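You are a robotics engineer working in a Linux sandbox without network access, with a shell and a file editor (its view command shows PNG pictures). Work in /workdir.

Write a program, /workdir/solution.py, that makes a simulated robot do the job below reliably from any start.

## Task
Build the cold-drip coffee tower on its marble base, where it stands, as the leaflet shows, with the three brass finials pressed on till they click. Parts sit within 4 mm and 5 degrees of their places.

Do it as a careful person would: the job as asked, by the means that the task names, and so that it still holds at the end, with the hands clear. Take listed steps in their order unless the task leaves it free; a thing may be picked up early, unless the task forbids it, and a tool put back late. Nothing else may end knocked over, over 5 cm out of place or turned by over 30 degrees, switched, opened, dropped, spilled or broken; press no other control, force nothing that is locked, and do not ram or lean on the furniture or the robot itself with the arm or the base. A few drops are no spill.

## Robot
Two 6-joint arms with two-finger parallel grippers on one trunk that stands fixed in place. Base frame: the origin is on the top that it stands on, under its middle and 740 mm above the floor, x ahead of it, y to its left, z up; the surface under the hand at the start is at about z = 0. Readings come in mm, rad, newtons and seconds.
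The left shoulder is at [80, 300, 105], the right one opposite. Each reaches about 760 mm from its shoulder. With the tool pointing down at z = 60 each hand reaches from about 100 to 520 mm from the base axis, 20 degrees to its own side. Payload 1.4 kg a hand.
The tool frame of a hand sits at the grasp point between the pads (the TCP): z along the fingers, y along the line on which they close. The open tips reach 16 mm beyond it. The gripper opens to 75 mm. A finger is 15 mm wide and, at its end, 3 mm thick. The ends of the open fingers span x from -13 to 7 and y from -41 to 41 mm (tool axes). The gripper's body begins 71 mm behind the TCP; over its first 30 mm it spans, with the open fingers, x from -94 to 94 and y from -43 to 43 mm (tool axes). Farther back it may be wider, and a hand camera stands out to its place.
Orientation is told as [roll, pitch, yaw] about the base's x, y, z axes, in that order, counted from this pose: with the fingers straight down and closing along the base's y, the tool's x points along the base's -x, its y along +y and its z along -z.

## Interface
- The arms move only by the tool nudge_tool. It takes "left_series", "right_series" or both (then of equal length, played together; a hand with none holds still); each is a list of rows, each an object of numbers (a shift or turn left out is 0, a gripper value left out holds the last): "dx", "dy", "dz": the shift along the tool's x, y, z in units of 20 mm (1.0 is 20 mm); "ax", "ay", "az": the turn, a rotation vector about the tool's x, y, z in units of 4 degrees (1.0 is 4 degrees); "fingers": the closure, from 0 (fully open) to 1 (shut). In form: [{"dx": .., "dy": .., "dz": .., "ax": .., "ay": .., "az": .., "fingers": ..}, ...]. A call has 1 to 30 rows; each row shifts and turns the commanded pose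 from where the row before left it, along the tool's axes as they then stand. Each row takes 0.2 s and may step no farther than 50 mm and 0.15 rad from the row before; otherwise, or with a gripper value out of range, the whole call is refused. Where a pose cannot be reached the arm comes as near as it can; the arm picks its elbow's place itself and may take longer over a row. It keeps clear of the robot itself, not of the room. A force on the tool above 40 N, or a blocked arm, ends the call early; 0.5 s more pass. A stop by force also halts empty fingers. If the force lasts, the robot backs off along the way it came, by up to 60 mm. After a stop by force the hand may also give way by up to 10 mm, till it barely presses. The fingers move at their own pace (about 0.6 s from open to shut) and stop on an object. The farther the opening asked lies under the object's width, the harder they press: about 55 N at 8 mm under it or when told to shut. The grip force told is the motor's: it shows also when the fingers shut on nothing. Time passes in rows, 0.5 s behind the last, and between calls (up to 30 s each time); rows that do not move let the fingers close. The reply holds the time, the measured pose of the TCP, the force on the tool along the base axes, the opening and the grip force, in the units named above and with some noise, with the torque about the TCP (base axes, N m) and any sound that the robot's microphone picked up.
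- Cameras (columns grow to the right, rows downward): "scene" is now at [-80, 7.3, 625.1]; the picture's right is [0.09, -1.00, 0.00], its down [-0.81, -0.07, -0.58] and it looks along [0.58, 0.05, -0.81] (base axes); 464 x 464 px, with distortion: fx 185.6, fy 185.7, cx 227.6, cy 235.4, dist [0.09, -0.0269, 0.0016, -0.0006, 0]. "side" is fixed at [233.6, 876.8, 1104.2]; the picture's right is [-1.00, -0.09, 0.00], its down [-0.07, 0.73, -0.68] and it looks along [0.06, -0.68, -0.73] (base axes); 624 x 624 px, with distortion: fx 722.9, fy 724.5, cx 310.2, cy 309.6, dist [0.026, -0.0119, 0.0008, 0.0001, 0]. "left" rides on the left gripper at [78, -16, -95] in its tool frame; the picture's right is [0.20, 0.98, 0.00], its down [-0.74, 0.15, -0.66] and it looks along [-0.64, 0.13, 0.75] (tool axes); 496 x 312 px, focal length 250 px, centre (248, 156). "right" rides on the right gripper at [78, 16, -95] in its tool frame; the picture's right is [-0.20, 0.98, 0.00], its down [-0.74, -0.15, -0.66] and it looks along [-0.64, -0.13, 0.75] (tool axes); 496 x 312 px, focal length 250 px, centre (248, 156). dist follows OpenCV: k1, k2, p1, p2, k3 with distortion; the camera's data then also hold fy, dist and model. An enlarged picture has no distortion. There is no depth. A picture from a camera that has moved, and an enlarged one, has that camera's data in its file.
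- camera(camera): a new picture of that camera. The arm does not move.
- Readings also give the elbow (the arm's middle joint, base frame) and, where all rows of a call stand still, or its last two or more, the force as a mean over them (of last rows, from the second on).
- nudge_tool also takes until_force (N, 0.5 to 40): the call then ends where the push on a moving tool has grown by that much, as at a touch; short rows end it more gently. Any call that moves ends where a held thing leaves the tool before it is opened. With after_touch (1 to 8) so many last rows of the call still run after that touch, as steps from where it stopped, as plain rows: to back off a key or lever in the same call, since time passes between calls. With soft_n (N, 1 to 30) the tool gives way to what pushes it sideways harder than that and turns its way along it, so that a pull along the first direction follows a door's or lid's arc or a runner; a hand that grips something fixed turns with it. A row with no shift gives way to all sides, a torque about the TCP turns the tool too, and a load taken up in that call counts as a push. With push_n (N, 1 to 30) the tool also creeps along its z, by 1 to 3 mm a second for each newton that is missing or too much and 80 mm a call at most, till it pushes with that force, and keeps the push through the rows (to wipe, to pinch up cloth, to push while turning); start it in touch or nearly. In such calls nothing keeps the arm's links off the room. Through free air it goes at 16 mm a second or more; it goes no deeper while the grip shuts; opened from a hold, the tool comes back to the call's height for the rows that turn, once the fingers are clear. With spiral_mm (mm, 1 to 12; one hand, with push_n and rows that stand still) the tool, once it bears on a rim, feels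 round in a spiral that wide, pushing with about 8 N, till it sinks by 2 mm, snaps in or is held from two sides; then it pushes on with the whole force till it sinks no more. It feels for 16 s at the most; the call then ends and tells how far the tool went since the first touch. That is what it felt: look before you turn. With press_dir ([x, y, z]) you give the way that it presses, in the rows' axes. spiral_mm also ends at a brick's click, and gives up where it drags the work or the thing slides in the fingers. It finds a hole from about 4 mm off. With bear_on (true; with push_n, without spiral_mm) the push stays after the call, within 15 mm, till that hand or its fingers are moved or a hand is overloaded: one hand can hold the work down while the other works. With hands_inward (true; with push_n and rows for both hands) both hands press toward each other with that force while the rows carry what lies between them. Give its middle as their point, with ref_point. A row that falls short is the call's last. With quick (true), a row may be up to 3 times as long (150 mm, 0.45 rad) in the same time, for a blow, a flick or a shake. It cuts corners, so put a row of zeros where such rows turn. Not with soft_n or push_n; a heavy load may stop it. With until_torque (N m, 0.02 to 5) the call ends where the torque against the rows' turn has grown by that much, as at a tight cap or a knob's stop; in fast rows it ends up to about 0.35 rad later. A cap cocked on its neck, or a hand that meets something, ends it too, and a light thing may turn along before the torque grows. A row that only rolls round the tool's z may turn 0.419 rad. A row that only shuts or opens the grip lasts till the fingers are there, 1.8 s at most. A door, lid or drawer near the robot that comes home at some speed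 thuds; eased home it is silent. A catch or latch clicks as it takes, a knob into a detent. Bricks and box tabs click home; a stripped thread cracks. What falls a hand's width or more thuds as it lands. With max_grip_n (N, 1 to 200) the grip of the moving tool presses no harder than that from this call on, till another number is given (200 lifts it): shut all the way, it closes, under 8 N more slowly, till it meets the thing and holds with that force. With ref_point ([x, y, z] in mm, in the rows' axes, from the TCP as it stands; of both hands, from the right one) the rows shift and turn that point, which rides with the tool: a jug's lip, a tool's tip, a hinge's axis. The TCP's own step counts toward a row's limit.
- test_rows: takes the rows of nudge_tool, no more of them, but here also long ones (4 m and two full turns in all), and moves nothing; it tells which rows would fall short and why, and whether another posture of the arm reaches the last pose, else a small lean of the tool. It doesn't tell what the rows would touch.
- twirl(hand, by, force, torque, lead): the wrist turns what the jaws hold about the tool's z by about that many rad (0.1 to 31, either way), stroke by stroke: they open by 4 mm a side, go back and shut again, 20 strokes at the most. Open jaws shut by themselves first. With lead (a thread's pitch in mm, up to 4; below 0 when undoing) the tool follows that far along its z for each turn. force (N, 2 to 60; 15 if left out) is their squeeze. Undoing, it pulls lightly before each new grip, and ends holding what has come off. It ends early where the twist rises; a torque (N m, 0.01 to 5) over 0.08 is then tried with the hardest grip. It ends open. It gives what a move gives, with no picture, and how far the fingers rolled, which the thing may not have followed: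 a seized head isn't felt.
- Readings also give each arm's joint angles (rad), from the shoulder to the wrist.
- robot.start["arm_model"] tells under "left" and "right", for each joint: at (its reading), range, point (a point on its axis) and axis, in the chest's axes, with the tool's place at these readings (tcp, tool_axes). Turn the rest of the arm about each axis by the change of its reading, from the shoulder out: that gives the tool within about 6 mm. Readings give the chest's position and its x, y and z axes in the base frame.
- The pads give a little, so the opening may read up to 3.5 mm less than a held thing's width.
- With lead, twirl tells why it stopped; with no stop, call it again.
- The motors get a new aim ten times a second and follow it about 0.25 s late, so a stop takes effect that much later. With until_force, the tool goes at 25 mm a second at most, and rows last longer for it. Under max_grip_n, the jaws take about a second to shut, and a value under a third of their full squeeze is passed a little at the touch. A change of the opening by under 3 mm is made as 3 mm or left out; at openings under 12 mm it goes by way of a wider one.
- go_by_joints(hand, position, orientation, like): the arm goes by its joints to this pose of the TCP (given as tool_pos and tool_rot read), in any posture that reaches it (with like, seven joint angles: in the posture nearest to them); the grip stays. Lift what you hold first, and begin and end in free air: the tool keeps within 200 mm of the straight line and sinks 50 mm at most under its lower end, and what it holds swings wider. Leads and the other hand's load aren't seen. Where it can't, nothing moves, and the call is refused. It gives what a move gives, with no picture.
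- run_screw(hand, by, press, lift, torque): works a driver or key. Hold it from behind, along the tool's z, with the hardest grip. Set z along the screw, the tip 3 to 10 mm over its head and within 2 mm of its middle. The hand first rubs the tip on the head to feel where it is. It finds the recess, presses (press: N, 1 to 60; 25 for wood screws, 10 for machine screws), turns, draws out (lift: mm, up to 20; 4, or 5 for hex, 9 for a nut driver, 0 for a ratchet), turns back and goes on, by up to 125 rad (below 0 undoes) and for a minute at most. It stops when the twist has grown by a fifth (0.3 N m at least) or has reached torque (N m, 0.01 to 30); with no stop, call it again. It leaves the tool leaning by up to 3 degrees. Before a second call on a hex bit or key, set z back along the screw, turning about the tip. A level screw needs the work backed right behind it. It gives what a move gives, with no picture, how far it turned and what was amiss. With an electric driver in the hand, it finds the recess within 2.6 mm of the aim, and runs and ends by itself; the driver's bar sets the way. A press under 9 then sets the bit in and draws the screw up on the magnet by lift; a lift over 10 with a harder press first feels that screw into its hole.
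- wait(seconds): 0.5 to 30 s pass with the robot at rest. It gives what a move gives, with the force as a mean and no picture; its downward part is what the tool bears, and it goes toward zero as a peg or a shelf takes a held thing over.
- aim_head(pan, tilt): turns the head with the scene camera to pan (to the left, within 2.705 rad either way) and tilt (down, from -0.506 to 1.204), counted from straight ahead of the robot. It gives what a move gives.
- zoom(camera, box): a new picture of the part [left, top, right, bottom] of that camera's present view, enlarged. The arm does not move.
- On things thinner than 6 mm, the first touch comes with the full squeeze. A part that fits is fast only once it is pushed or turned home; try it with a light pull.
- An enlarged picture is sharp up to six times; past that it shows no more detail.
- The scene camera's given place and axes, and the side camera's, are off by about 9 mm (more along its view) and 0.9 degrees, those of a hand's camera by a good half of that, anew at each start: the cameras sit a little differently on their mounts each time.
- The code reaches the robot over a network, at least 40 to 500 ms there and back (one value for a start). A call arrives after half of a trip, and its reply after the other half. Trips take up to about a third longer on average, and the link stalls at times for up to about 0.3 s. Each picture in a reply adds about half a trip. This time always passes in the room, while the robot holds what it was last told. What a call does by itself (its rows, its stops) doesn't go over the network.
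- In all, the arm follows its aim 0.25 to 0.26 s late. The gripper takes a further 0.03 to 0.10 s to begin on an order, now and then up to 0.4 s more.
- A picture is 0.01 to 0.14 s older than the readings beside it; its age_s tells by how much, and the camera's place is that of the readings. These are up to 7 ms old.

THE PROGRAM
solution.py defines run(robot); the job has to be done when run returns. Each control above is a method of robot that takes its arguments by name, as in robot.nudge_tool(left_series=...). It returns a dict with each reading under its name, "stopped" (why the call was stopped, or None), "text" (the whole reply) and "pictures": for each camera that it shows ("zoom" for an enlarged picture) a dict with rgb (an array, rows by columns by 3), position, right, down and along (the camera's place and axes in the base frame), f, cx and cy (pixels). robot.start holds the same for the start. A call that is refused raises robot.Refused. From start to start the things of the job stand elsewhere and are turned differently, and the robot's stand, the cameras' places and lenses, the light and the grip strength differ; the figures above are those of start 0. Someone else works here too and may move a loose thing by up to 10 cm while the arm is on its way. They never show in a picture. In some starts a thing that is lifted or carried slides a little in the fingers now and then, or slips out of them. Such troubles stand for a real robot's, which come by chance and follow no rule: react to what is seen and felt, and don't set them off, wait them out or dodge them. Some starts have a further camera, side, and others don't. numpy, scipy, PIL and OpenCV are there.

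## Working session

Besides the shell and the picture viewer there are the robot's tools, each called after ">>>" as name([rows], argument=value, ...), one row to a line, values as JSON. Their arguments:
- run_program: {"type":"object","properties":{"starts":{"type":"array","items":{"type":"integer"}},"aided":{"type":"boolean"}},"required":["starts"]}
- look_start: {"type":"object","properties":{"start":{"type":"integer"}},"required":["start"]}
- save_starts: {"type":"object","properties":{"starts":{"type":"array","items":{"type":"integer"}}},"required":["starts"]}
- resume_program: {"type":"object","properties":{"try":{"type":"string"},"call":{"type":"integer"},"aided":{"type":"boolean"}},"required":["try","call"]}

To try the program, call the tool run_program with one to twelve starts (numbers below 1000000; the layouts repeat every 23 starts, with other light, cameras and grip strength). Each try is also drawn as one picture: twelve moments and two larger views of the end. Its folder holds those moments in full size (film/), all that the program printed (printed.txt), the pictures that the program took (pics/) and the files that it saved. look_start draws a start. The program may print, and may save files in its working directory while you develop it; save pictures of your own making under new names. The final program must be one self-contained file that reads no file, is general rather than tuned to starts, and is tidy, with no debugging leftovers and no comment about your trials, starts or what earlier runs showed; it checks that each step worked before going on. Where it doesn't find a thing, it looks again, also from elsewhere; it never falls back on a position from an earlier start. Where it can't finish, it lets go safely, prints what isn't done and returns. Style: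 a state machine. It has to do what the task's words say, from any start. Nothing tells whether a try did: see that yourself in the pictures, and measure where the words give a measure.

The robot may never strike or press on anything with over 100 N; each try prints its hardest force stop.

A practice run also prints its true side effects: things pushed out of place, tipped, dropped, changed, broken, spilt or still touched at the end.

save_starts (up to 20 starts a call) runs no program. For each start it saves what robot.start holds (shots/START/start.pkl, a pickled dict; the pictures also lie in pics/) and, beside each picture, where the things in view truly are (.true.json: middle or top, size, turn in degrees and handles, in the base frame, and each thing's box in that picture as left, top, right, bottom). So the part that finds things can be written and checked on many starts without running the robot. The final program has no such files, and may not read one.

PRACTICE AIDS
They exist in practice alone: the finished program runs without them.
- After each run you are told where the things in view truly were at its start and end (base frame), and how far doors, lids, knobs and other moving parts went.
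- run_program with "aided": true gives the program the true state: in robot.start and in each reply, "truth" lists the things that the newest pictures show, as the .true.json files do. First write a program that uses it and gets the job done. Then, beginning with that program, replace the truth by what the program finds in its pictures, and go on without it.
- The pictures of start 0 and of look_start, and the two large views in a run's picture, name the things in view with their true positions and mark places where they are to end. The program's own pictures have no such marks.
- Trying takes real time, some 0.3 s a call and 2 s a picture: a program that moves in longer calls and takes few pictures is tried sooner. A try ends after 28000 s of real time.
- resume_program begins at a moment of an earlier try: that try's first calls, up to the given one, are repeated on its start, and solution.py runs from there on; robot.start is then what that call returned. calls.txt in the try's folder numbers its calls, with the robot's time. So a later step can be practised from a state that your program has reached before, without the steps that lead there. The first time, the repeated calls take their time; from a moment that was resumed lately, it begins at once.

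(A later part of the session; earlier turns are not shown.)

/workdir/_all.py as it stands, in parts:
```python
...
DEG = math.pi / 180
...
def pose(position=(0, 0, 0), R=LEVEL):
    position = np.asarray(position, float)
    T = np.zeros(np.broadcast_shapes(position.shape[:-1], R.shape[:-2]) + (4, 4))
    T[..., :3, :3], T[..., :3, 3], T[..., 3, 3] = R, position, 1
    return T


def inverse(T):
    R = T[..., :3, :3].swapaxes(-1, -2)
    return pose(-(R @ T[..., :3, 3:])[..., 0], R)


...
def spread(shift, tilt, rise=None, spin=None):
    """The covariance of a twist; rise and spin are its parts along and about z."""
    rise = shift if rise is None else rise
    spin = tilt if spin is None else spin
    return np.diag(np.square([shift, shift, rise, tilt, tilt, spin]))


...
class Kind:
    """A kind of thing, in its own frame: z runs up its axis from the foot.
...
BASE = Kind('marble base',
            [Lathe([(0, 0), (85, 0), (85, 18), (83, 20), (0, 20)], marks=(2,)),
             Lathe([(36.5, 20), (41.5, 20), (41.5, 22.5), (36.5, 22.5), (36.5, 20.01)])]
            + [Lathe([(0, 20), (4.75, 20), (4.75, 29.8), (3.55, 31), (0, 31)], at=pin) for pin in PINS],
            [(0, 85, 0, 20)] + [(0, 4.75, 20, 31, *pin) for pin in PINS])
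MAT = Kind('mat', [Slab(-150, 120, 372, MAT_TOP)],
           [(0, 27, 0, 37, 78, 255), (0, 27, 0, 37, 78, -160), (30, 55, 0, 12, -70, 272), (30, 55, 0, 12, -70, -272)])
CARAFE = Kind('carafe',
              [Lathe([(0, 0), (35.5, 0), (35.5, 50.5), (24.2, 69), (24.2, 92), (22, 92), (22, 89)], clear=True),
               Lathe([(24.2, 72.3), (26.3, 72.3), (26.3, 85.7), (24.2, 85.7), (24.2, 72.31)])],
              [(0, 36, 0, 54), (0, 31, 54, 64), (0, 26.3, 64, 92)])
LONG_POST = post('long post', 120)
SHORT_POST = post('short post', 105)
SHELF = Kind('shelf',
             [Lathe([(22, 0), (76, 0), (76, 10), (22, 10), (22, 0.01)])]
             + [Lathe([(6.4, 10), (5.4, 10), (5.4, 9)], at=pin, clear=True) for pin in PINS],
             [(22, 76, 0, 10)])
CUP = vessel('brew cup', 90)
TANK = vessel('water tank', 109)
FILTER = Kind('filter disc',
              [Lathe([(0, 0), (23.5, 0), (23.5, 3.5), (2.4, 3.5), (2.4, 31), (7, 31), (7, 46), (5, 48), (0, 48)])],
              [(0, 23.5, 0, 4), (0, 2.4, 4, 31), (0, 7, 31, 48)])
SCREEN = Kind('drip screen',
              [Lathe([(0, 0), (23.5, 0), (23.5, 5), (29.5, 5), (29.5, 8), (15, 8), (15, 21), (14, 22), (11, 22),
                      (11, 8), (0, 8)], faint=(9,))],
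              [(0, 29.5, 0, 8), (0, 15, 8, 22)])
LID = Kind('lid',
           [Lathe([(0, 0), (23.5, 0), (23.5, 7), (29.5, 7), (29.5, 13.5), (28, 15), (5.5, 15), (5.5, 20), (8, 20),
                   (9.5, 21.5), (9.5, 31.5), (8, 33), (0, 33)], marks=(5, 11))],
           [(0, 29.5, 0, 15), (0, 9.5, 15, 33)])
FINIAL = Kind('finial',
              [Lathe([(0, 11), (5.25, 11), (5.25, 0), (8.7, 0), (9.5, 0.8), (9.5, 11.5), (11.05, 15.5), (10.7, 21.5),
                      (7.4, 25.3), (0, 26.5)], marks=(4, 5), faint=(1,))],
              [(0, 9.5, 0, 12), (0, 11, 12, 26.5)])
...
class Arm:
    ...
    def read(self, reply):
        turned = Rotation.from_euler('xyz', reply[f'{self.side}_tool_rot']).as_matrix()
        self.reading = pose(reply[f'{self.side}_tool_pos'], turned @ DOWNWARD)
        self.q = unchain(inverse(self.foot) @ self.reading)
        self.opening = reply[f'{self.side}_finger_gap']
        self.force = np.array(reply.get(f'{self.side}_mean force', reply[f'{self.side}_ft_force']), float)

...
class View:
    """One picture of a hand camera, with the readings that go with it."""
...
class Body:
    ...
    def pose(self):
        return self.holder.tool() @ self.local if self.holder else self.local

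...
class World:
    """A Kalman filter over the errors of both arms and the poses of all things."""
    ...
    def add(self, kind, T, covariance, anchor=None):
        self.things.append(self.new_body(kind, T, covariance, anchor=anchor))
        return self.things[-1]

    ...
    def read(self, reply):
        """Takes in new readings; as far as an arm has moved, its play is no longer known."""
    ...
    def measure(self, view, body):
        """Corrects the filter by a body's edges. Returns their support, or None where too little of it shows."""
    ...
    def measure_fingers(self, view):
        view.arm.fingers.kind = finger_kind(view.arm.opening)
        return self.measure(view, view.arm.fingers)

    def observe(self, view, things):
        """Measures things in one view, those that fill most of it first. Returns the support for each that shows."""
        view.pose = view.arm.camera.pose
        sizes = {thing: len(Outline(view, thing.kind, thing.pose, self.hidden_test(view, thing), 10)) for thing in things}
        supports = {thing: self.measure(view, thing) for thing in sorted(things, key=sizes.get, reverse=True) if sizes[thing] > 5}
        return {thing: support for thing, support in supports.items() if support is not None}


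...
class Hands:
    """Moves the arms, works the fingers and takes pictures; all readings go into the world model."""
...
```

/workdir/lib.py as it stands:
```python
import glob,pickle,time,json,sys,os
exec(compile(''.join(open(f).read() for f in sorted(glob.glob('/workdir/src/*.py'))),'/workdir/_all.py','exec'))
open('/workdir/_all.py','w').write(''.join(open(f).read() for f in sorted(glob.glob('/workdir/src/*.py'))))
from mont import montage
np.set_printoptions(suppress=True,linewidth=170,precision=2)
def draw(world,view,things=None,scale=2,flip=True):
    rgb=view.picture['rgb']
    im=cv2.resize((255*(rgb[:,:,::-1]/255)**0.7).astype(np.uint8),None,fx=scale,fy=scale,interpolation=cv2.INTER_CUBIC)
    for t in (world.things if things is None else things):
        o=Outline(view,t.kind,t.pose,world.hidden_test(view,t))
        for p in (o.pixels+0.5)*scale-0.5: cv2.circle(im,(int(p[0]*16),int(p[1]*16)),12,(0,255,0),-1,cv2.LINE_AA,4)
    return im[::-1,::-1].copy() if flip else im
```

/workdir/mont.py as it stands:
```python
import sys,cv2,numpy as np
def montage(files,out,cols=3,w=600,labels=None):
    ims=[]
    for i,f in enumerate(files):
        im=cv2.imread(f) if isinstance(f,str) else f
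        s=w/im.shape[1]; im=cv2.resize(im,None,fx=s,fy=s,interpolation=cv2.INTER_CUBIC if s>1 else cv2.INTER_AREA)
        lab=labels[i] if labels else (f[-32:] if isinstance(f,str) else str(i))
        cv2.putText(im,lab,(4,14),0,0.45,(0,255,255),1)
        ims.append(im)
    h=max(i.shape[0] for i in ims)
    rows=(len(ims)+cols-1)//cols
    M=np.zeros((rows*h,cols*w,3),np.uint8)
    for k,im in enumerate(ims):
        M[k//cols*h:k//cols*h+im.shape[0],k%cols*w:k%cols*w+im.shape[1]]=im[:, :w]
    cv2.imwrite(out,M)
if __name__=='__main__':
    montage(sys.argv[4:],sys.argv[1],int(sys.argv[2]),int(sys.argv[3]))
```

>>> run_program(starts=[0,1,3,5,6,7,13,15,18,20,21,32])

```text
start 0: the program ran to its end; ended at 136 s after 66 calls; force stops 0; side effects: none; picture: runs/011_start0/film.png
truly, at the start (base frame, mm): long post middle [308.0, 192.0, 79.0], turned -90.0 degrees; short post middle [308.0, -92.0, 71.0], turned -90.0 degrees; long post middle [362.0, 192.0, 79.0], turned -90.0 degrees; short post middle [362.0, -92.0, 71.0], turned -90.0 degrees; long post middle [416.0, 192.0, 79.0], turned -90.0 degrees; short post middle [416.0, -92.0, 71.0], turned -90.0 degrees; round shelf middle [360.0, 322.0, 25.0], turned -90.0 degrees; round shelf middle [360.0, -222.0, 25.0], turned -90.0 degrees; carafe middle [508.0, 210.0, 54.0], turned -90.0 degrees; brew cup middle [508.0, 305.0, 59.0], turned -90.0 degrees; water tank middle [508.0, -110.0, 68.0], turned -90.0 degrees; filter disc middle [494.0, 381.0, 32.0], turned -47.0 degrees; drip screen middle [508.0, -288.0, 19.0], turned -90.0 degrees; tank lid middle [632.0, -222.0, 17.0], turned 76.0 degrees; brass finial middle [237.0, 236.0, 11.0], turned 116.0 degrees; brass finial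 middle [242.0, 112.0, 11.0], turned 6.0 degrees
truly, at the end (base frame, mm): long post middle [308.0, 192.0, 79.0], turned -90.0 degrees; short post middle [308.0, -92.0, 71.0], turned -90.0 degrees; long post middle [362.0, 192.0, 79.0], turned -90.0 degrees; short post middle [362.0, -92.0, 71.0], turned -90.0 degrees; long post middle [416.0, 192.0, 79.0], turned -90.0 degrees; short post middle [416.0, -92.0, 71.0], turned -90.0 degrees; round shelf middle [360.0, 322.0, 25.0], turned -90.0 degrees; round shelf middle [360.0, -222.0, 25.0], turned -90.0 degrees; carafe middle [508.0, 210.0, 54.0], turned -90.0 degrees; brew cup middle [508.0, 305.0, 59.0], turned -90.0 degrees; water tank middle [508.0, -110.0, 68.0], turned -90.0 degrees; filter disc middle [494.0, 381.0, 32.0], turned -47.0 degrees; drip screen middle [508.0, -288.0, 19.0], turned -90.0 degrees; tank lid middle [632.0, -222.0, 17.0], turned 76.0 degrees; brass finial middle [237.0, 236.0, 11.0], turned 116.0 degrees; brass finial middle [242.0, 112.0, 11.0], turned 6.0 degrees
132.5

start 1: the program ran to its end; ended at 140 s after 66 calls; force stops 0; side effects: none; picture: runs/011_start1/film.png
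truly, at the start (base frame, mm): long post middle [308.0, 92.0, 79.0], turned -90.0 degrees; short post middle [308.0, -192.0, 71.0], turned -90.0 degrees; long post middle [362.0, 92.0, 79.0], turned -90.0 degrees; short post middle [362.0, -192.0, 71.0], turned -90.0 degrees; long post middle [416.0, 92.0, 79.0], turned -90.0 degrees; short post middle [416.0, -192.0, 71.0], turned -90.0 degrees; round shelf middle [360.0, 222.0, 25.0], turned -90.0 degrees; round shelf middle [360.0, -322.0, 25.0], turned -90.0 degrees; carafe middle [501.0, 97.0, 54.0], turned -80.0 degrees; brew cup middle [508.0, 205.0, 59.0], turned -90.0 degrees; water tank middle [508.0, -210.0, 68.0], turned -90.0 degrees; filter disc middle [513.0, 329.0, 30.0], turned 81.0 degrees; drip screen middle [508.0, -388.0, 19.0], turned -90.0 degrees; tank lid middle [636.0, -363.0, 17.0], turned 141.0 degrees; brass finial middle [226.0, 83.0, 11.0], turned -128.0 degrees; brass finial middle [252.0, -66.0, 11.0], turned 20.0 degrees
truly, at the end (base frame, mm): long post middle [308.0, 92.0, 79.0], turned -90.0 degrees; short post middle [308.0, -192.0, 71.0], turned -90.0 degrees; long post middle [362.0, 92.0, 79.0], turned -90.0 degrees; short post middle [362.0, -192.0, 71.0], turned -90.0 degrees; long post middle [416.0, 92.0, 79.0], turned -90.0 degrees; short post middle [416.0, -192.0, 71.0], turned -90.0 degrees; round shelf middle [360.0, 222.0, 25.0], turned -90.0 degrees; round shelf middle [360.0, -322.0, 25.0], turned -90.0 degrees; carafe middle [501.0, 97.0, 54.0], turned -80.0 degrees; brew cup middle [508.0, 205.0, 59.0], turned -90.0 degrees; water tank middle [508.0, -210.0, 68.0], turned -90.0 degrees; filter disc middle [513.0, 329.0, 30.0], turned 81.0 degrees;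 drip screen middle [508.0, -388.0, 19.0], turned -90.0 degrees; tank lid middle [636.0, -363.0, 17.0], turned 141.0 degrees; brass finial middle [226.0, 83.0, 11.0], turned -128.0 degrees; brass finial middle [252.0, -66.0, 11.0], turned 20.0 degrees
136.4

start 3: the program ran to its end; ended at 131 s after 66 calls; force stops 0; side effects: none; picture: runs/011_start3/film.png
truly, at the start (base frame, mm): long post middle [308.0, 142.0, 79.0], turned -90.0 degrees; short post middle [308.0, -142.0, 71.0], turned -90.0 degrees; long post middle [362.0, 142.0, 79.0], turned -90.0 degrees; short post middle [362.0, -142.0, 71.0], turned -90.0 degrees; long post middle [416.0, 142.0, 79.0], turned -90.0 degrees; short post middle [416.0, -142.0, 71.0], turned -90.0 degrees; round shelf middle [360.0, 272.0, 25.0], turned -90.0 degrees; round shelf middle [360.0, -272.0, 25.0], turned -90.0 degrees; carafe middle [486.0, 168.0, 54.0], turned -180.0 degrees; brew cup middle [504.0, 334.0, 53.0], turned 17.0 degrees; water tank middle [508.0, -160.0, 68.0], turned -90.0 degrees; filter disc middle [572.0, 52.0, 29.0], turned -91.0 degrees; drip screen middle [486.0, -333.0, 19.0], turned -85.0 degrees; tank lid middle [532.0, -243.0, 25.0], turned 109.0 degrees; brass finial middle [242.0, 67.0, 11.0], turned 179.0 degrees; brass finial middle [236.0, 131.0, 11.0], turned -71.0 degrees
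truly, at the end (base frame, mm): long post middle [308.0, 142.0, 79.0], turned -90.0 degrees; short post middle [308.0, -142.0, 71.0], turned -90.0 degrees; long post middle [362.0, 142.0, 79.0], turned -90.0 degrees; short post middle [362.0, -142.0, 71.0], turned -90.0 degrees; long post middle [416.0, 142.0, 79.0], turned -90.0 degrees; short post middle [416.0, -142.0, 71.0], turned -90.0 degrees; round shelf middle [360.0, 272.0, 25.0], turned -90.0 degrees; round shelf middle [360.0, -272.0, 25.0], turned -90.0 degrees; carafe middle [486.0, 168.0, 54.0], turned -180.0 degrees; brew cup middle [504.0, 334.0, 53.0], turned 17.0 degrees; water tank middle [508.0, -160.0, 68.0], turned -90.0 degrees; filter disc middle [572.0, 52.0, 29.0], turned -91.0 degrees; drip screen middle [486.0, -333.0, 19.0], turned -85.0 degrees; tank lid middle [532.0, -243.0, 25.0], turned 109.0 degrees; brass finial middle [242.0, 67.0, 11.0], turned 179.0 degrees; brass finial middle [236.0, 131.0, 11.0], turned -71.0 degrees
127.4

start 5: the program ran to its end; ended at 143 s after 66 calls; force stops 0; side effects: none; picture: runs/011_start5/film.png
truly, at the start (base frame, mm): long post middle [308.0, 142.0, 79.0], turned -90.0 degrees; short post middle [308.0, -142.0, 71.0], turned -90.0 degrees; long post middle [362.0, 142.0, 79.0], turned -90.0 degrees; short post middle [362.0, -142.0, 71.0], turned -90.0 degrees; long post middle [416.0, 142.0, 79.0], turned -90.0 degrees; short post middle [416.0, -142.0, 71.0], turned -90.0 degrees; round shelf middle [360.0, 272.0, 25.0], turned -90.0 degrees; round shelf middle [360.0, -272.0, 25.0], turned -90.0 degrees; carafe middle [508.0, 160.0, 54.0], turned -90.0 degrees; brew cup middle [508.0, 255.0, 59.0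], turned -90.0 degrees; water tank middle [508.0, -160.0, 68.0], turned -90.0 degrees; filter disc middle [568.0, 378.0, 29.0], turned -139.0 degrees; drip screen middle [508.0, -338.0, 19.0], turned -90.0 degrees; tank lid middle [535.0, -248.0, 25.0], turned -159.0 degrees; brass finial middle [241.0, 85.0, 11.0], turned 52.0 degrees; brass finial middle [265.0, 3.0, 11.0], turned 169.0 degrees
truly, at the end (base frame, mm): long post middle [308.0, 142.0, 79.0], turned -90.0 degrees; short post middle [308.0, -142.0, 71.0], turned -90.0 degrees; long post middle [362.0, 142.0, 79.0], turned -90.0 degrees; short post middle [362.0, -142.0, 71.0], turned -90.0 degrees; short post middle [416.0, -142.0, 71.0], turned -90.0 degrees; round shelf middle [360.0, 272.0, 25.0], turned -90.0 degrees; round shelf middle [360.0, -272.0, 25.0], turned -90.0 degrees; carafe middle [508.0, 160.0, 54.0], turned -90.0 degrees; brew cup middle [508.0, 255.0, 59.0], turned -90.0 degrees; water tank middle [508.0, -160.0, 68.0], turned -90.0 degrees; filter disc middle [568.0, 378.0, 29.0], turned -139.0 degrees; drip screen middle [508.0, -338.0, 19.0], turned -90.0 degrees; tank lid middle [535.0, -248.0, 25.0], turned -159.0 degrees; brass finial middle [241.0, 85.0, 11.0], turned 52.0 degrees; brass finial middle [265.0, 3.0, 11.0], turned 169.0 degrees; brass finial middle [179.0, -167.0, 11.0], turned -78.0 degrees
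139.5

start 6: the program ran to its end; ended at 144 s after 66 calls; force stops 0; side effects: none; picture: runs/011_start6/film.png
truly, at the start (base frame, mm): long post middle [308.0, 142.0, 79.0], turned -90.0 degrees; short post middle [308.0, -142.0, 71.0], turned -90.0 degrees; long post middle [362.0, 142.0, 79.0], turned -90.0 degrees; short post middle [362.0, -142.0, 71.0], turned -90.0 degrees; long post middle [416.0, 142.0, 79.0], turned -90.0 degrees; short post middle [416.0, -142.0, 71.0], turned -90.0 degrees; round shelf middle [360.0, 272.0, 25.0], turned -90.0 degrees; round shelf middle [357.0, -273.0, 25.0], turned -91.0 degrees; carafe middle [508.0, 160.0, 54.0], turned -90.0 degrees; brew cup middle [508.0, 255.0, 59.0], turned -90.0 degrees; water tank middle [479.0, -265.0, 36.0], turned -16.0 degrees; filter disc middle [504.0, 365.0, 32.0], turned 6.0 degrees; drip screen middle [508.0, -338.0, 19.0], turned -90.0 degrees; tank lid middle [574.0, -236.0, 21.0], turned 169.0 degrees; brass finial middle [301.0, 56.0, 21.0], turned 90.0 degrees; brass finial middle [250.0, 24.0, 11.0], turned 39.0 degrees
truly, at the end (base frame, mm): long post middle [308.0, 142.0, 79.0], turned -90.0 degrees; short post middle [308.0, -142.0, 71.0], turned -90.0 degrees; long post middle [362.0, 142.0, 79.0], turned -90.0 degrees; short post middle [362.0, -142.0, 71.0], turned -90.0 degrees; long post middle [416.0, 142.0, 79.0], turned -90.0 degrees; short post middle [416.0, -142.0, 71.0], turned -90.0 degrees; round shelf middle [360.0, 272.0, 25.0], turned -90.0 degrees; round shelf middle [357.0, -273.0, 25.0], turned -91.0 degrees; carafe middle [508.0, 160.0, 54.0], turned -90.0 degrees; brew cup middle [508.0, 255.0, 59.0],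 turned -90.0 degrees; water tank middle [479.0, -265.0, 36.0], turned -16.0 degrees; filter disc middle [504.0, 365.0, 32.0], turned 6.0 degrees; drip screen middle [508.0, -338.0, 19.0], turned -90.0 degrees; tank lid middle [574.0, -236.0, 21.0], turned 169.0 degrees; brass finial middle [301.0, 56.0, 21.0], turned 90.0 degrees; brass finial middle [250.0, 24.0, 11.0], turned 39.0 degrees
139.7

start 7: the program ran to its end; ended at 133 s after 66 calls; force stops 0; side effects: none; picture: runs/011_start7/film.png
truly, at the start (base frame, mm): long post middle [308.0, 142.0, 79.0], turned -90.0 degrees; short post middle [308.0, -142.0, 71.0], turned -90.0 degrees; long post middle [362.0, 142.0, 79.0], turned -90.0 degrees; short post middle [362.0, -142.0, 71.0], turned -90.0 degrees; long post middle [416.0, 142.0, 79.0], turned -90.0 degrees; short post middle [416.0, -142.0, 71.0], turned -90.0 degrees; round shelf middle [360.0, 272.0, 25.0], turned -90.0 degrees; round shelf middle [360.0, -272.0, 25.0], turned -90.0 degrees; carafe middle [508.0, 160.0, 54.0], turned -90.0 degrees; brew cup middle [564.0, 65.0, 45.0], turned 171.0 degrees; water tank middle [508.0, -160.0, 68.0], turned -90.0 degrees; filter disc middle [552.0, 342.0, 32.0], turned -60.0 degrees; drip screen middle [508.0, -338.0, 19.0], turned -90.0 degrees; tank lid middle [494.0, -253.0, 25.0], turned 25.0 degrees; brass finial middle [224.0, 183.0, 11.0], turned -13.0 degrees; brass finial middle [239.0, 2.0, 11.0], turned -175.0 degrees
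truly, at the end (base frame, mm): long post middle [308.0, 142.0, 79.0], turned -90.0 degrees; short post middle [308.0, -142.0, 71.0], turned -90.0 degrees; long post middle [362.0, 142.0, 79.0], turned -90.0 degrees; short post middle [362.0, -142.0, 71.0], turned -90.0 degrees; long post middle [416.0, 142.0, 79.0], turned -90.0 degrees; short post middle [416.0, -142.0, 71.0], turned -90.0 degrees; round shelf middle [360.0, 272.0, 25.0], turned -90.0 degrees; round shelf middle [360.0, -272.0, 25.0], turned -90.0 degrees; carafe middle [508.0, 160.0, 54.0], turned -90.0 degrees; brew cup middle [564.0, 65.0, 45.0], turned 171.0 degrees; water tank middle [508.0, -160.0, 68.0], turned -90.0 degrees; filter disc middle [552.0, 342.0, 32.0], turned -60.0 degrees; drip screen middle [508.0, -338.0, 19.0], turned -90.0 degrees; tank lid middle [494.0, -253.0, 25.0], turned 25.0 degrees; brass finial middle [224.0, 183.0, 11.0], turned -13.0 degrees; brass finial middle [239.0, 2.0, 11.0], turned -175.0 degrees
129.8

start 13: the program ran to its end; ended at 132 s after 66 calls; force stops 0; side effects: none; picture: runs/011_start13/film.png
truly, at the start (base frame, mm): long post middle [308.0, 192.0, 79.0], turned -90.0 degrees; short post middle [308.0, -92.0, 71.0], turned -90.0 degrees; long post middle [362.0, 192.0, 79.0], turned -90.0 degrees; short post middle [362.0, -92.0, 71.0], turned -90.0 degrees; long post middle [416.0, 192.0, 79.0], turned -90.0 degrees; short post middle [416.0, -92.0, 71.0], turned -90.0 degrees; round shelf middle [360.0, 322.0, 25.0], turned -90.0 degrees; round shelf middle [360.0, -222.0, 25.0], turned -90.0 degrees; carafe middle [508.0, 210.0, 54.0], turned -90.0 degrees; brew cup middle [508.0, 305.0, 59.0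], turned -90.0 degrees; water tank middle [508.0, -110.0, 68.0], turned -90.0 degrees; filter disc middle [498.0, 412.0, 32.0], turned 72.0 degrees; drip screen middle [508.0, -288.0, 19.0], turned -90.0 degrees; tank lid middle [627.0, -211.0, 17.0], turned 12.0 degrees; brass finial middle [223.0, 226.0, 11.0], turned -63.0 degrees; brass finial middle [241.0, 167.0, 11.0], turned -21.0 degrees
truly, at the end (base frame, mm): long post middle [308.0, 192.0, 79.0], turned -90.0 degrees; short post middle [308.0, -92.0, 71.0], turned -90.0 degrees; long post middle [362.0, 192.0, 79.0], turned -90.0 degrees; short post middle [362.0, -92.0, 71.0], turned -90.0 degrees; long post middle [416.0, 192.0, 79.0], turned -90.0 degrees; short post middle [416.0, -92.0, 71.0], turned -90.0 degrees; round shelf middle [360.0, 322.0, 25.0], turned -90.0 degrees; round shelf middle [360.0, -222.0, 25.0], turned -90.0 degrees; carafe middle [508.0, 210.0, 54.0], turned -90.0 degrees; brew cup middle [508.0, 305.0, 59.0], turned -90.0 degrees; water tank middle [508.0, -110.0, 68.0], turned -90.0 degrees; filter disc middle [498.0, 412.0, 32.0], turned 72.0 degrees; drip screen middle [508.0, -288.0, 19.0], turned -90.0 degrees; tank lid middle [627.0, -211.0, 17.0], turned 12.0 degrees; brass finial middle [223.0, 226.0, 11.0], turned -63.0 degrees; brass finial middle [241.0, 167.0, 11.0], turned -21.0 degrees
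129.0

start 15: the program ran to its end; ended at 131 s after 66 calls; force stops 0; side effects: none; picture: runs/011_start15/film.png
truly, at the start (base frame, mm): long post middle [308.0, 192.0, 79.0], turned -90.0 degrees; short post middle [308.0, -92.0, 71.0], turned -90.0 degrees; long post middle [362.0, 192.0, 79.0], turned -90.0 degrees; short post middle [362.0, -92.0, 71.0], turned -90.0 degrees; long post middle [416.0, 192.0, 79.0], turned -90.0 degrees; short post middle [416.0, -92.0, 71.0], turned -90.0 degrees; round shelf middle [360.0, 322.0, 25.0], turned -90.0 degrees; round shelf middle [360.0, -222.0, 25.0], turned -90.0 degrees; carafe middle [512.0, 192.0, 54.0], turned 165.0 degrees; brew cup middle [508.0, 305.0, 59.0], turned -90.0 degrees; water tank middle [508.0, -110.0, 68.0], turned -90.0 degrees; filter disc middle [530.0, 417.0, 32.0], turned -163.0 degrees; drip screen middle [489.0, -282.0, 19.0], turned 10.0 degrees; tank lid middle [550.0, -195.0, 25.0], turned -105.0 degrees; brass finial middle [231.0, 278.0, 11.0], turned 129.0 degrees; brass finial middle [267.0, 165.0, 13.0], turned 135.0 degrees
truly, at the end (base frame, mm): long post middle [308.0, 192.0, 79.0], turned -90.0 degrees; short post middle [308.0, -92.0, 71.0], turned -90.0 degrees; long post middle [362.0, 192.0, 79.0], turned -90.0 degrees; short post middle [362.0, -92.0, 71.0], turned -90.0 degrees; long post middle [416.0, 192.0, 79.0], turned -90.0 degrees; short post middle [416.0, -92.0, 71.0], turned -90.0 degrees; round shelf middle [360.0, 322.0, 25.0], turned -90.0 degrees; round shelf middle [360.0, -222.0, 25.0], turned -90.0 degrees; carafe middle [512.0, 192.0, 54.0], turned 165.0 degrees; brew cup middle [508.0, 305.0, 59.0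], turned -90.0 degrees; water tank middle [508.0, -110.0, 68.0], turned -90.0 degrees; filter disc middle [530.0, 417.0, 32.0], turned -163.0 degrees; drip screen middle [489.0, -282.0, 19.0], turned 10.0 degrees; tank lid middle [550.0, -195.0, 25.0], turned -105.0 degrees; brass finial middle [231.0, 278.0, 11.0], turned 129.0 degrees; brass finial middle [267.0, 165.0, 13.0], turned 135.0 degrees
127.3

start 18: the program ran to its end; ended at 130 s after 66 calls; force stops 0; side effects: none; picture: runs/011_start18/film.png
truly, at the start (base frame, mm): long post middle [258.0, 242.0, 79.0], turned -90.0 degrees; short post middle [258.0, -42.0, 71.0], turned -90.0 degrees; long post middle [324.0, 234.0, 79.0], turned -89.0 degrees; short post middle [312.0, -42.0, 71.0], turned -90.0 degrees; long post middle [366.0, 242.0, 79.0], turned -90.0 degrees; short post middle [366.0, -42.0, 71.0], turned -90.0 degrees; round shelf middle [310.0, 372.0, 25.0], turned -90.0 degrees; round shelf middle [310.0, -172.0, 25.0], turned -90.0 degrees; carafe middle [458.0, 260.0, 54.0], turned -90.0 degrees; brew cup middle [458.0, 355.0, 59.0], turned -90.0 degrees; water tank middle [458.0, -60.0, 68.0], turned -90.0 degrees; filter disc middle [472.0, 456.0, 32.0], turned -124.0 degrees; drip screen middle [456.0, -182.0, 19.0], turned -178.0 degrees; tank lid middle [580.0, -151.0, 17.0], turned 132.0 degrees; brass finial middle [180.0, 208.0, 11.0], turned -153.0 degrees; brass finial middle [185.0, 168.0, 11.0], turned 17.0 degrees
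truly, at the end (base frame, mm): long post middle [258.0, 242.0, 79.0], turned -90.0 degrees; short post middle [258.0, -42.0, 71.0], turned -90.0 degrees; long post middle [324.0, 234.0, 79.0], turned -89.0 degrees; short post middle [312.0, -42.0, 71.0], turned -90.0 degrees; long post middle [366.0, 242.0, 79.0], turned -90.0 degrees; short post middle [366.0, -42.0, 71.0], turned -90.0 degrees; round shelf middle [310.0, 372.0, 25.0], turned -90.0 degrees; round shelf middle [310.0, -172.0, 25.0], turned -90.0 degrees; carafe middle [458.0, 260.0, 54.0], turned -90.0 degrees; brew cup middle [458.0, 355.0, 59.0], turned -90.0 degrees; water tank middle [458.0, -60.0, 68.0], turned -90.0 degrees; filter disc middle [472.0, 456.0, 32.0], turned -124.0 degrees; drip screen middle [456.0, -182.0, 19.0], turned -178.0 degrees; tank lid middle [580.0, -151.0, 17.0], turned 132.0 degrees; brass finial middle [180.0, 208.0, 11.0], turned -153.0 degrees; brass finial middle [185.0, 168.0, 11.0], turned 17.0 degrees
126.5

start 20: the program ran to its end; ended at 136 s after 66 calls; force stops 0; side effects: none; picture: runs/011_start20/film.png
truly, at the start (base frame, mm): long post middle [308.0, 142.0, 79.0], turned -90.0 degrees; short post middle [308.0, -142.0, 71.0], turned -90.0 degrees; long post middle [362.0, 142.0, 79.0], turned -90.0 degrees; short post middle [362.0, -142.0, 71.0], turned -90.0 degrees; long post middle [416.0, 142.0, 79.0], turned -90.0 degrees; short post middle [416.0, -142.0, 71.0], turned -90.0 degrees; round shelf middle [360.0, 272.0, 25.0], turned -90.0 degrees; round shelf middle [360.0, -272.0, 25.0], turned -90.0 degrees; carafe middle [508.0, 160.0, 54.0], turned -90.0 degrees; brew cup middle [508.0, 255.0,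 59.0], turned -90.0 degrees; water tank middle [508.0, -160.0, 68.0], turned -90.0 degrees; filter disc middle [534.0, 339.0, 32.0], turned 171.0 degrees; drip screen middle [508.0, -338.0, 19.0], turned -90.0 degrees; tank lid middle [575.0, -255.0, 21.0], turned 167.0 degrees; brass finial middle [209.0, 143.0, 11.0], turned 96.0 degrees; brass finial middle [192.0, 80.0, 11.0], turned 162.0 degrees
truly, at the end (base frame, mm): long post middle [308.0, 142.0, 79.0], turned -90.0 degrees; short post middle [308.0, -142.0, 71.0], turned -90.0 degrees; long post middle [362.0, 142.0, 79.0], turned -90.0 degrees; short post middle [362.0, -142.0, 71.0], turned -90.0 degrees; long post middle [416.0, 142.0, 79.0], turned -90.0 degrees; short post middle [416.0, -142.0, 71.0], turned -90.0 degrees; round shelf middle [360.0, 272.0, 25.0], turned -90.0 degrees; round shelf middle [360.0, -272.0, 25.0], turned -90.0 degrees; carafe middle [508.0, 160.0, 54.0], turned -90.0 degrees; brew cup middle [508.0, 255.0, 59.0], turned -90.0 degrees; water tank middle [508.0, -160.0, 68.0], turned -90.0 degrees; filter disc middle [534.0, 339.0, 32.0], turned 171.0 degrees; drip screen middle [508.0, -338.0, 19.0], turned -90.0 degrees; tank lid middle [575.0, -255.0, 21.0], turned 167.0 degrees; brass finial middle [209.0, 143.0, 11.0], turned 96.0 degrees; brass finial middle [192.0, 80.0, 11.0], turned 162.0 degrees
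132.5

start 21: the program ran to its end; ended at 133 s after 66 calls; force stops 0; side effects: none; picture: runs/011_start21/film.png
truly, at the start (base frame, mm): long post middle [258.0, 242.0, 79.0], turned -90.0 degrees; short post middle [258.0, -42.0, 71.0], turned -90.0 degrees; long post middle [324.0, 234.0, 79.0], turned -89.0 degrees; short post middle [312.0, -42.0, 71.0], turned -90.0 degrees; long post middle [366.0, 242.0, 79.0], turned -90.0 degrees; short post middle [366.0, -42.0, 71.0], turned -90.0 degrees; round shelf middle [310.0, 372.0, 25.0], turned -90.0 degrees; round shelf middle [310.0, -172.0, 25.0], turned -90.0 degrees; carafe middle [458.0, 260.0, 54.0], turned -90.0 degrees; brew cup middle [511.0, 394.0, 45.0], turned -155.0 degrees; water tank middle [458.0, -60.0, 68.0], turned -90.0 degrees; filter disc middle [498.0, 486.0, 29.0], turned -147.0 degrees; drip screen middle [458.0, -238.0, 19.0], turned -90.0 degrees; tank lid middle [457.0, -149.0, 25.0], turned -90.0 degrees; brass finial middle [200.0, 225.0, 11.0], turned 30.0 degrees; brass finial middle [240.0, 124.0, 19.0], turned -41.0 degrees
truly, at the end (base frame, mm): long post middle [258.0, 242.0, 79.0], turned -90.0 degrees; short post middle [258.0, -42.0, 71.0], turned -90.0 degrees; long post middle [324.0, 234.0, 79.0], turned -89.0 degrees; short post middle [312.0, -42.0, 71.0], turned -90.0 degrees; long post middle [366.0, 242.0, 79.0], turned -90.0 degrees; short post middle [366.0, -42.0, 71.0], turned -90.0 degrees; round shelf middle [310.0, 372.0, 25.0], turned -90.0 degrees; round shelf middle [310.0, -172.0, 25.0], turned -90.0 degrees; carafe middle [458.0, 260.0, 54.0], turned -90.0 degrees; brew cup middle [511.0, 394.0, 45.0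], turned -155.0 degrees; water tank middle [458.0, -60.0, 68.0], turned -90.0 degrees; filter disc middle [498.0, 486.0, 29.0], turned -147.0 degrees; drip screen middle [458.0, -238.0, 19.0], turned -90.0 degrees; tank lid middle [457.0, -149.0, 25.0], turned -90.0 degrees; brass finial middle [200.0, 225.0, 11.0], turned 30.0 degrees; brass finial middle [240.0, 124.0, 19.0], turned -41.0 degrees
129.2

start 32: the program ran to its end; ended at 130 s after 66 calls; force stops 0; side effects: none; picture: runs/011_start32/film.png
truly, at the start (base frame, mm): long post middle [253.0, 230.0, 79.0], turned -91.0 degrees; short post middle [258.0, -42.0, 71.0], turned -90.0 degrees; long post middle [324.0, 234.0, 79.0], turned -89.0 degrees; short post middle [312.0, -42.0, 71.0], turned -90.0 degrees; long post middle [366.0, 242.0, 79.0], turned -90.0 degrees; short post middle [366.0, -42.0, 71.0], turned -90.0 degrees; round shelf middle [310.0, 372.0, 25.0], turned -90.0 degrees; round shelf middle [310.0, -172.0, 25.0], turned -90.0 degrees; carafe middle [458.0, 260.0, 54.0], turned -90.0 degrees; brew cup middle [458.0, 355.0, 59.0], turned -90.0 degrees; water tank middle [458.0, -60.0, 68.0], turned -90.0 degrees; filter disc middle [459.0, 479.0, 30.0], turned -96.0 degrees; drip screen middle [571.0, -182.0, 11.0], turned -23.0 degrees; tank lid middle [461.0, -229.0, 25.0], turned -9.0 degrees; brass finial middle [139.0, 282.0, 11.0], turned -65.0 degrees; brass finial middle [192.0, 231.0, 11.0], turned 38.0 degrees
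truly, at the end (base frame, mm): long post middle [253.0, 230.0, 79.0], turned -91.0 degrees; short post middle [258.0, -42.0, 71.0], turned -90.0 degrees; long post middle [324.0, 234.0, 79.0], turned -89.0 degrees; short post middle [312.0, -42.0, 71.0], turned -90.0 degrees; long post middle [366.0, 242.0, 79.0], turned -90.0 degrees; short post middle [366.0, -42.0, 71.0], turned -90.0 degrees; round shelf middle [310.0, 372.0, 25.0], turned -90.0 degrees; round shelf middle [310.0, -172.0, 25.0], turned -90.0 degrees; carafe middle [458.0, 260.0, 54.0], turned -90.0 degrees; brew cup middle [458.0, 355.0, 59.0], turned -90.0 degrees; water tank middle [458.0, -60.0, 68.0], turned -90.0 degrees; filter disc middle [459.0, 479.0, 30.0], turned -96.0 degrees; drip screen middle [571.0, -182.0, 11.0], turned -23.0 degrees; tank lid middle [461.0, -229.0, 25.0], turned -9.0 degrees; brass finial middle [139.0, 282.0, 11.0], turned -65.0 degrees; brass finial middle [192.0, 231.0, 11.0], turned 38.0 degrees
126.3
```

```bash
cd /workdir
cat > t4.py <<'E'
from lib import *
DISC=Kind('disc',BASE.shape[:2],BASE.tubes[:1])
def truth(s):
    out=[]
    for n in('scene','side'):
        f=f'shots/{s}/pics/000_{n}.true.json'
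        if os.path.exists(f): out=max(out,json.load(open(f))['things'],key=len)
    return out
NAMES={'long post':LONG_POST,'short post':SHORT_POST,'round shelf':SHELF,'carafe':CARAFE,'brew cup':CUP,'water tank':TANK,'filter disc':FILTER,'drip screen':SCREEN,'tank lid':LID,'brass finial':FINIAL}
def load(run):
    st,L=pickle.load(open(run+'/log.pkl','rb')); w=World(st); views=[]
    for s,_,r,p in L:
        w.read(r); views.append(View(w.arms[s=='right'],r,p))
    return w,views
RUNS=['runs/010_start4']+sorted(glob.glob('runs/011_*'))
if __name__=='__main__':
  out={}
  for run in RUNS:
    s=int(run.split('start')[1]); w,views=load(run); tr=truth(s); t0=time.time()
    O=np.array([t for t in tr if t['name']=='short post'][0]['centre'][:2])+[52,142]
    for v in views[:2]+views[9:11]: w.read(v.readings); w.measure_fingers(v)
    base=w.add(DISC,pose((O[0]+80,O[1]-10,8)),spread(20,0.05*DEG,0.5,1*DEG)); sup=[]
    for v in views: w.read(v.readings); sup.append(w.measure(v,base) or 0); v.maps={}
    print(s,base.pose[:2,3]-O-[70,0],np.array(sup),round(time.time()-t0,1))
    base.kind=BASE; mat=w.add(MAT,base.pose,spread(2,0.01*DEG,0.1,0.2*DEG),anchor=base)
    for t in tr:
        if t['tilt']==0: K=NAMES[t['name']]; w.add(K,base.pose@pose(np.array(t['centre'])-[O[0]+70,O[1],8+K.height/2]),spread(1,0.3*DEG,0.5,1*DEG),anchor=base)
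    for a in w.arms: w.covariance[a.slots,a.slots]+=(0.2*a.ERROR_SIZES)**2
    S={}
    for v in views:
        w.read(v.readings)
        for k,x in w.observe(v,w.things).items(): S.setdefault(k.kind.name,[]).append(x)
        v.maps={}
    print('   ',{k:round(float(np.mean(x)),2) for k,x in S.items()},round(time.time()-t0,1))
    print('   ',[((inverse(base.pose)@t.pose)[:3,3]).round(1).tolist() for t in w.things[1:4]],w.arms[0].errors[9:12]/DEG,w.arms[1].errors[9:12]/DEG)
    for v in views: v.rgb=v.image=None; v.picture=None
    out[run]=([v.pose for v in views],[(t.kind.name,t.pose) for t in w.things],[(a.errors,a.camera.local) for a in w.arms])
  pickle.dump(out,open('cal.pkl','wb'))
E
python3 t4.py
```

```text
4 [6.83 4.68] [0.79 0.83 0.78 0.   0.78 0.75 0.82 0.7  0.   0.77 0.74 0.86 0.81 0.84 0.   0.7  0.   0.  ] 2.0
    {'marble base': 0.81, 'mat': 0.79, 'long post': 0.81, 'carafe': 0.68, 'water tank': 0.72, 'shelf': 0.79, 'lid': 0.68, 'short post': 0.82, 'drip screen': 0.74, 'brew cup': 0.74, 'filter disc': 0.7} 10.0
    [[4.5, 1.4, 0.2], [-122.1, 142.3, 1.0], [-122.1, -142.6, 0.6]] [-2.34 -2.4   0.07] [-0.37 -0.23  2.7 ]
0 [6.66 0.37] [0.8  0.84 0.78 0.   0.78 0.66 0.71 0.69 0.   0.81 0.78 0.83 0.83 0.8  0.7  0.7  0.51 0.  ] 2.0
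    {'marble base': 0.81, 'mat': 0.79, 'carafe': 0.71, 'lid': 0.7, 'long post': 0.84, 'water tank': 0.75, 'shelf': 0.83, 'short post': 0.83, 'drip screen': 0.72, 'brew cup': 0.76, 'filter disc': 0.78} 12.3
    [[4.5, 0.4, 0.1], [-122.4, 142.6, 1.1], [-122.4, -143.0, 0.5]] [-1.02 -1.4   5.5 ] [-2.03  3.12  0.13]
1 [ 1.21 -2.1 ] [0.83 0.81 0.83 0.84 0.84 0.7  0.69 0.57 0.   0.8  0.83 0.78 0.   0.77 0.67 0.71 0.67 0.  ] 2.1
    {'marble base': 0.81, 'mat': 0.76, 'carafe': 0.66, 'shelf': 0.8, 'long post': 0.84, 'brew cup': 0.73, 'lid': 0.64, 'short post': 0.8, 'water tank': 0.72, 'drip screen': 0.65} 11.5
    [[4.3, -0.4, 0.2], [-122.6, 142.8, 1.0], [-122.6, -142.8, 0.6]] [-3.15  0.75 -3.38] [ 1.17 -2.04  0.27]
13 [-3.92  7.48] [0.8  0.85 0.79 0.   0.78 0.67 0.73 0.66 0.   0.78 0.73 0.81 0.81 0.77 0.61 0.62 0.47 0.  ] 1.9
    {'marble base': 0.79, 'mat': 0.78, 'carafe': 0.67, 'lid': 0.61, 'long post': 0.84, 'water tank': 0.74, 'shelf': 0.81, 'brew cup': 0.74, 'short post': 0.8, 'drip screen': 0.68, 'filter disc': 0.76} 10.7
    [[4.3, 0.3, 0.1], [-122.6, 142.4, 1.1], [-122.4, -142.8, 0.4]] [-0.31 -3.71  1.92] [ 0.67 -1.26 -2.28]
15 [ 1.32 -0.61] [0.8  0.83 0.78 0.   0.79 0.68 0.76 0.63 0.   0.83 0.77 0.81 0.82 0.82 0.7  0.75 0.58 0.  ] 1.9
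    {'marble base': 0.81, 'mat': 0.8, 'carafe': 0.7, 'water tank': 0.77, 'long post': 0.85, 'lid': 0.71, 'brew cup': 0.76, 'shelf': 0.83, 'short post': 0.83, 'drip screen': 0.73, 'filter disc': 0.78} 11.3
    [[4.6, 0.9, 0.1], [-122.5, 142.4, 1.0], [-122.5, -142.8, 0.8]] [-1.7  -1.36  0.27] [0.88 2.38 1.87]
18 [10.92  1.87] [0.77 0.82 0.75 0.   0.77 0.71 0.83 0.66 0.   0.77 0.69 0.82 0.8  0.8  0.   0.73 0.   0.  ] 1.8
    {'marble base': 0.8, 'mat': 0.78, 'long post': 0.82, 'water tank': 0.7, 'lid': 0.68, 'short post': 0.8, 'carafe': 0.68, 'shelf': 0.8, 'drip screen': 0.69, 'brew cup': 0.74, 'filter disc': 0.67} 10.5
    [[4.5, 1.6, 0.1], [-122.1, 142.3, 0.8], [-122.2, -142.5, 0.7]] [-4.74 -0.24  0.34] [ 0.21  0.57 -4.01]
20 [-1.14  3.99] [0.81 0.85 0.81 0.   0.77 0.61 0.63 0.65 0.   0.83 0.81 0.82 0.   0.77 0.67 0.7  0.67 0.  ] 1.7
    {'marble base': 0.82, 'mat': 0.78, 'carafe': 0.7, 'long post': 0.85, 'shelf': 0.82, 'brew cup': 0.73, 'water tank': 0.76, 'short post': 0.83, 'drip screen': 0.72, 'filter disc': 0.72} 10.6
    [[4.4, 0.1, 0.1], [-122.5, 142.5, 0.7], [-122.5, -143.0, 0.8]] [-1.6   0.29 -2.61] [-0.74 -2.13  2.03]
21 [0.19 1.71] [0.79 0.84 0.75 0.   0.79 0.78 0.81 0.65 0.   0.8  0.79 0.85 0.85 0.85 0.78 0.66 0.   0.  ] 1.8
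    {'marble base': 0.81, 'mat': 0.77, 'carafe': 0.69, 'water tank': 0.74, 'long post': 0.82, 'short post': 0.83, 'shelf': 0.8, 'lid': 0.71, 'drip screen': 0.72, 'brew cup': 0.71} 10.4
    [[4.5, 1.1, 0.2], [-122.3, 142.5, 1.0], [-122.4, -142.8, 0.3]] [ 0.42  0.55 -2.95] [-0.44 -1.96 -3.51]
3 [-7.54  4.22] [0.79 0.81 0.84 0.   0.78 0.62 0.66 0.71 0.   0.82 0.8  0.83 0.   0.75 0.67 0.77 0.72 0.  ] 1.9
    {'marble base': 0.81, 'mat': 0.79, 'carafe': 0.68, 'long post': 0.85, 'shelf': 0.83, 'water tank': 0.75, 'lid': 0.7, 'short post': 0.83, 'drip screen': 0.7, 'brew cup': 0.71} 11.4
    [[4.3, -0.1, 0.1], [-122.5, 142.8, 1.0], [-122.5, -142.9, 0.8]] [ 2.08 -1.3   3.39] [ 1.   -0.37  2.36]
32 [-11.     3.79] [0.79 0.84 0.78 0.   0.79 0.7  0.79 0.69 0.   0.77 0.71 0.85 0.81 0.81 0.   0.68 0.   0.  ] 1.7
    {'marble base': 0.8, 'mat': 0.78, 'water tank': 0.73, 'carafe': 0.7, 'drip screen': 0.71, 'short post': 0.83, 'shelf': 0.8, 'lid': 0.73, 'long post': 0.8, 'brew cup': 0.77} 9.8
    [[4.5, 1.2, 0.1], [-122.2, -142.8, 0.7], [-68.1, -142.7, 0.3]] [2.6  0.08 1.93] [4.17 0.28 3.87]
5 [-3.11 -1.03] [0.77 0.79 0.81 0.   0.74 0.61 0.66 0.66 0.   0.81 0.78 0.84 0.   0.77 0.6  0.76 0.5  0.  ] 1.9
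    {'marble base': 0.79, 'mat': 0.77, 'carafe': 0.66, 'long post': 0.83, 'shelf': 0.8, 'water tank': 0.71, 'brew cup': 0.7, 'lid': 0.68, 'short post': 0.81, 'drip screen': 0.66} 11.2
    [[4.3, 0.1, 0.1], [-122.6, 142.7, 1.1], [-122.5, -143.0, 0.5]] [2.56 0.45 2.15] [-1.45  1.66  2.98]
6 [-5.87 -2.79] [0.78 0.82 0.82 0.   0.79 0.59 0.66 0.66 0.   0.79 0.79 0.83 0.   0.76 0.64 0.73 0.64 0.  ] 1.6
    {'marble base': 0.81, 'carafe': 0.68, 'mat': 0.77, 'long post': 0.84, 'brew cup': 0.72, 'shelf': 0.81, 'finial': 0.82, 'short post': 0.81, 'drip screen': 0.5, 'filter disc': 0.8} 9.4
    [[4.4, 0.2, 0.1], [-122.5, 142.4, 1.3], [-122.4, -142.8, 0.4]] [ 2.17  0.27 -3.07] [ 0.84  1.34 -0.3 ]
7 [-9.43 -1.32] [0.82 0.83 0.83 0.82 0.84 0.64 0.68 0.64 0.   0.78 0.76 0.81 0.86 0.76 0.59 0.71 0.62 0.  ] 2.3
    {'marble base': 0.81, 'mat': 0.79, 'carafe': 0.69, 'long post': 0.84, 'shelf': 0.81, 'water tank': 0.73, 'brew cup': 0.69, 'lid': 0.71, 'short post': 0.81, 'drip screen': 0.62, 'filter disc': 0.81} 11.7
    [[4.2, -0.3, 0.2], [-122.5, 142.6, 1.1], [-122.5, -143.0, 0.5]] [ 3.08 -0.52 -4.45] [2.16 1.03 3.01]
```

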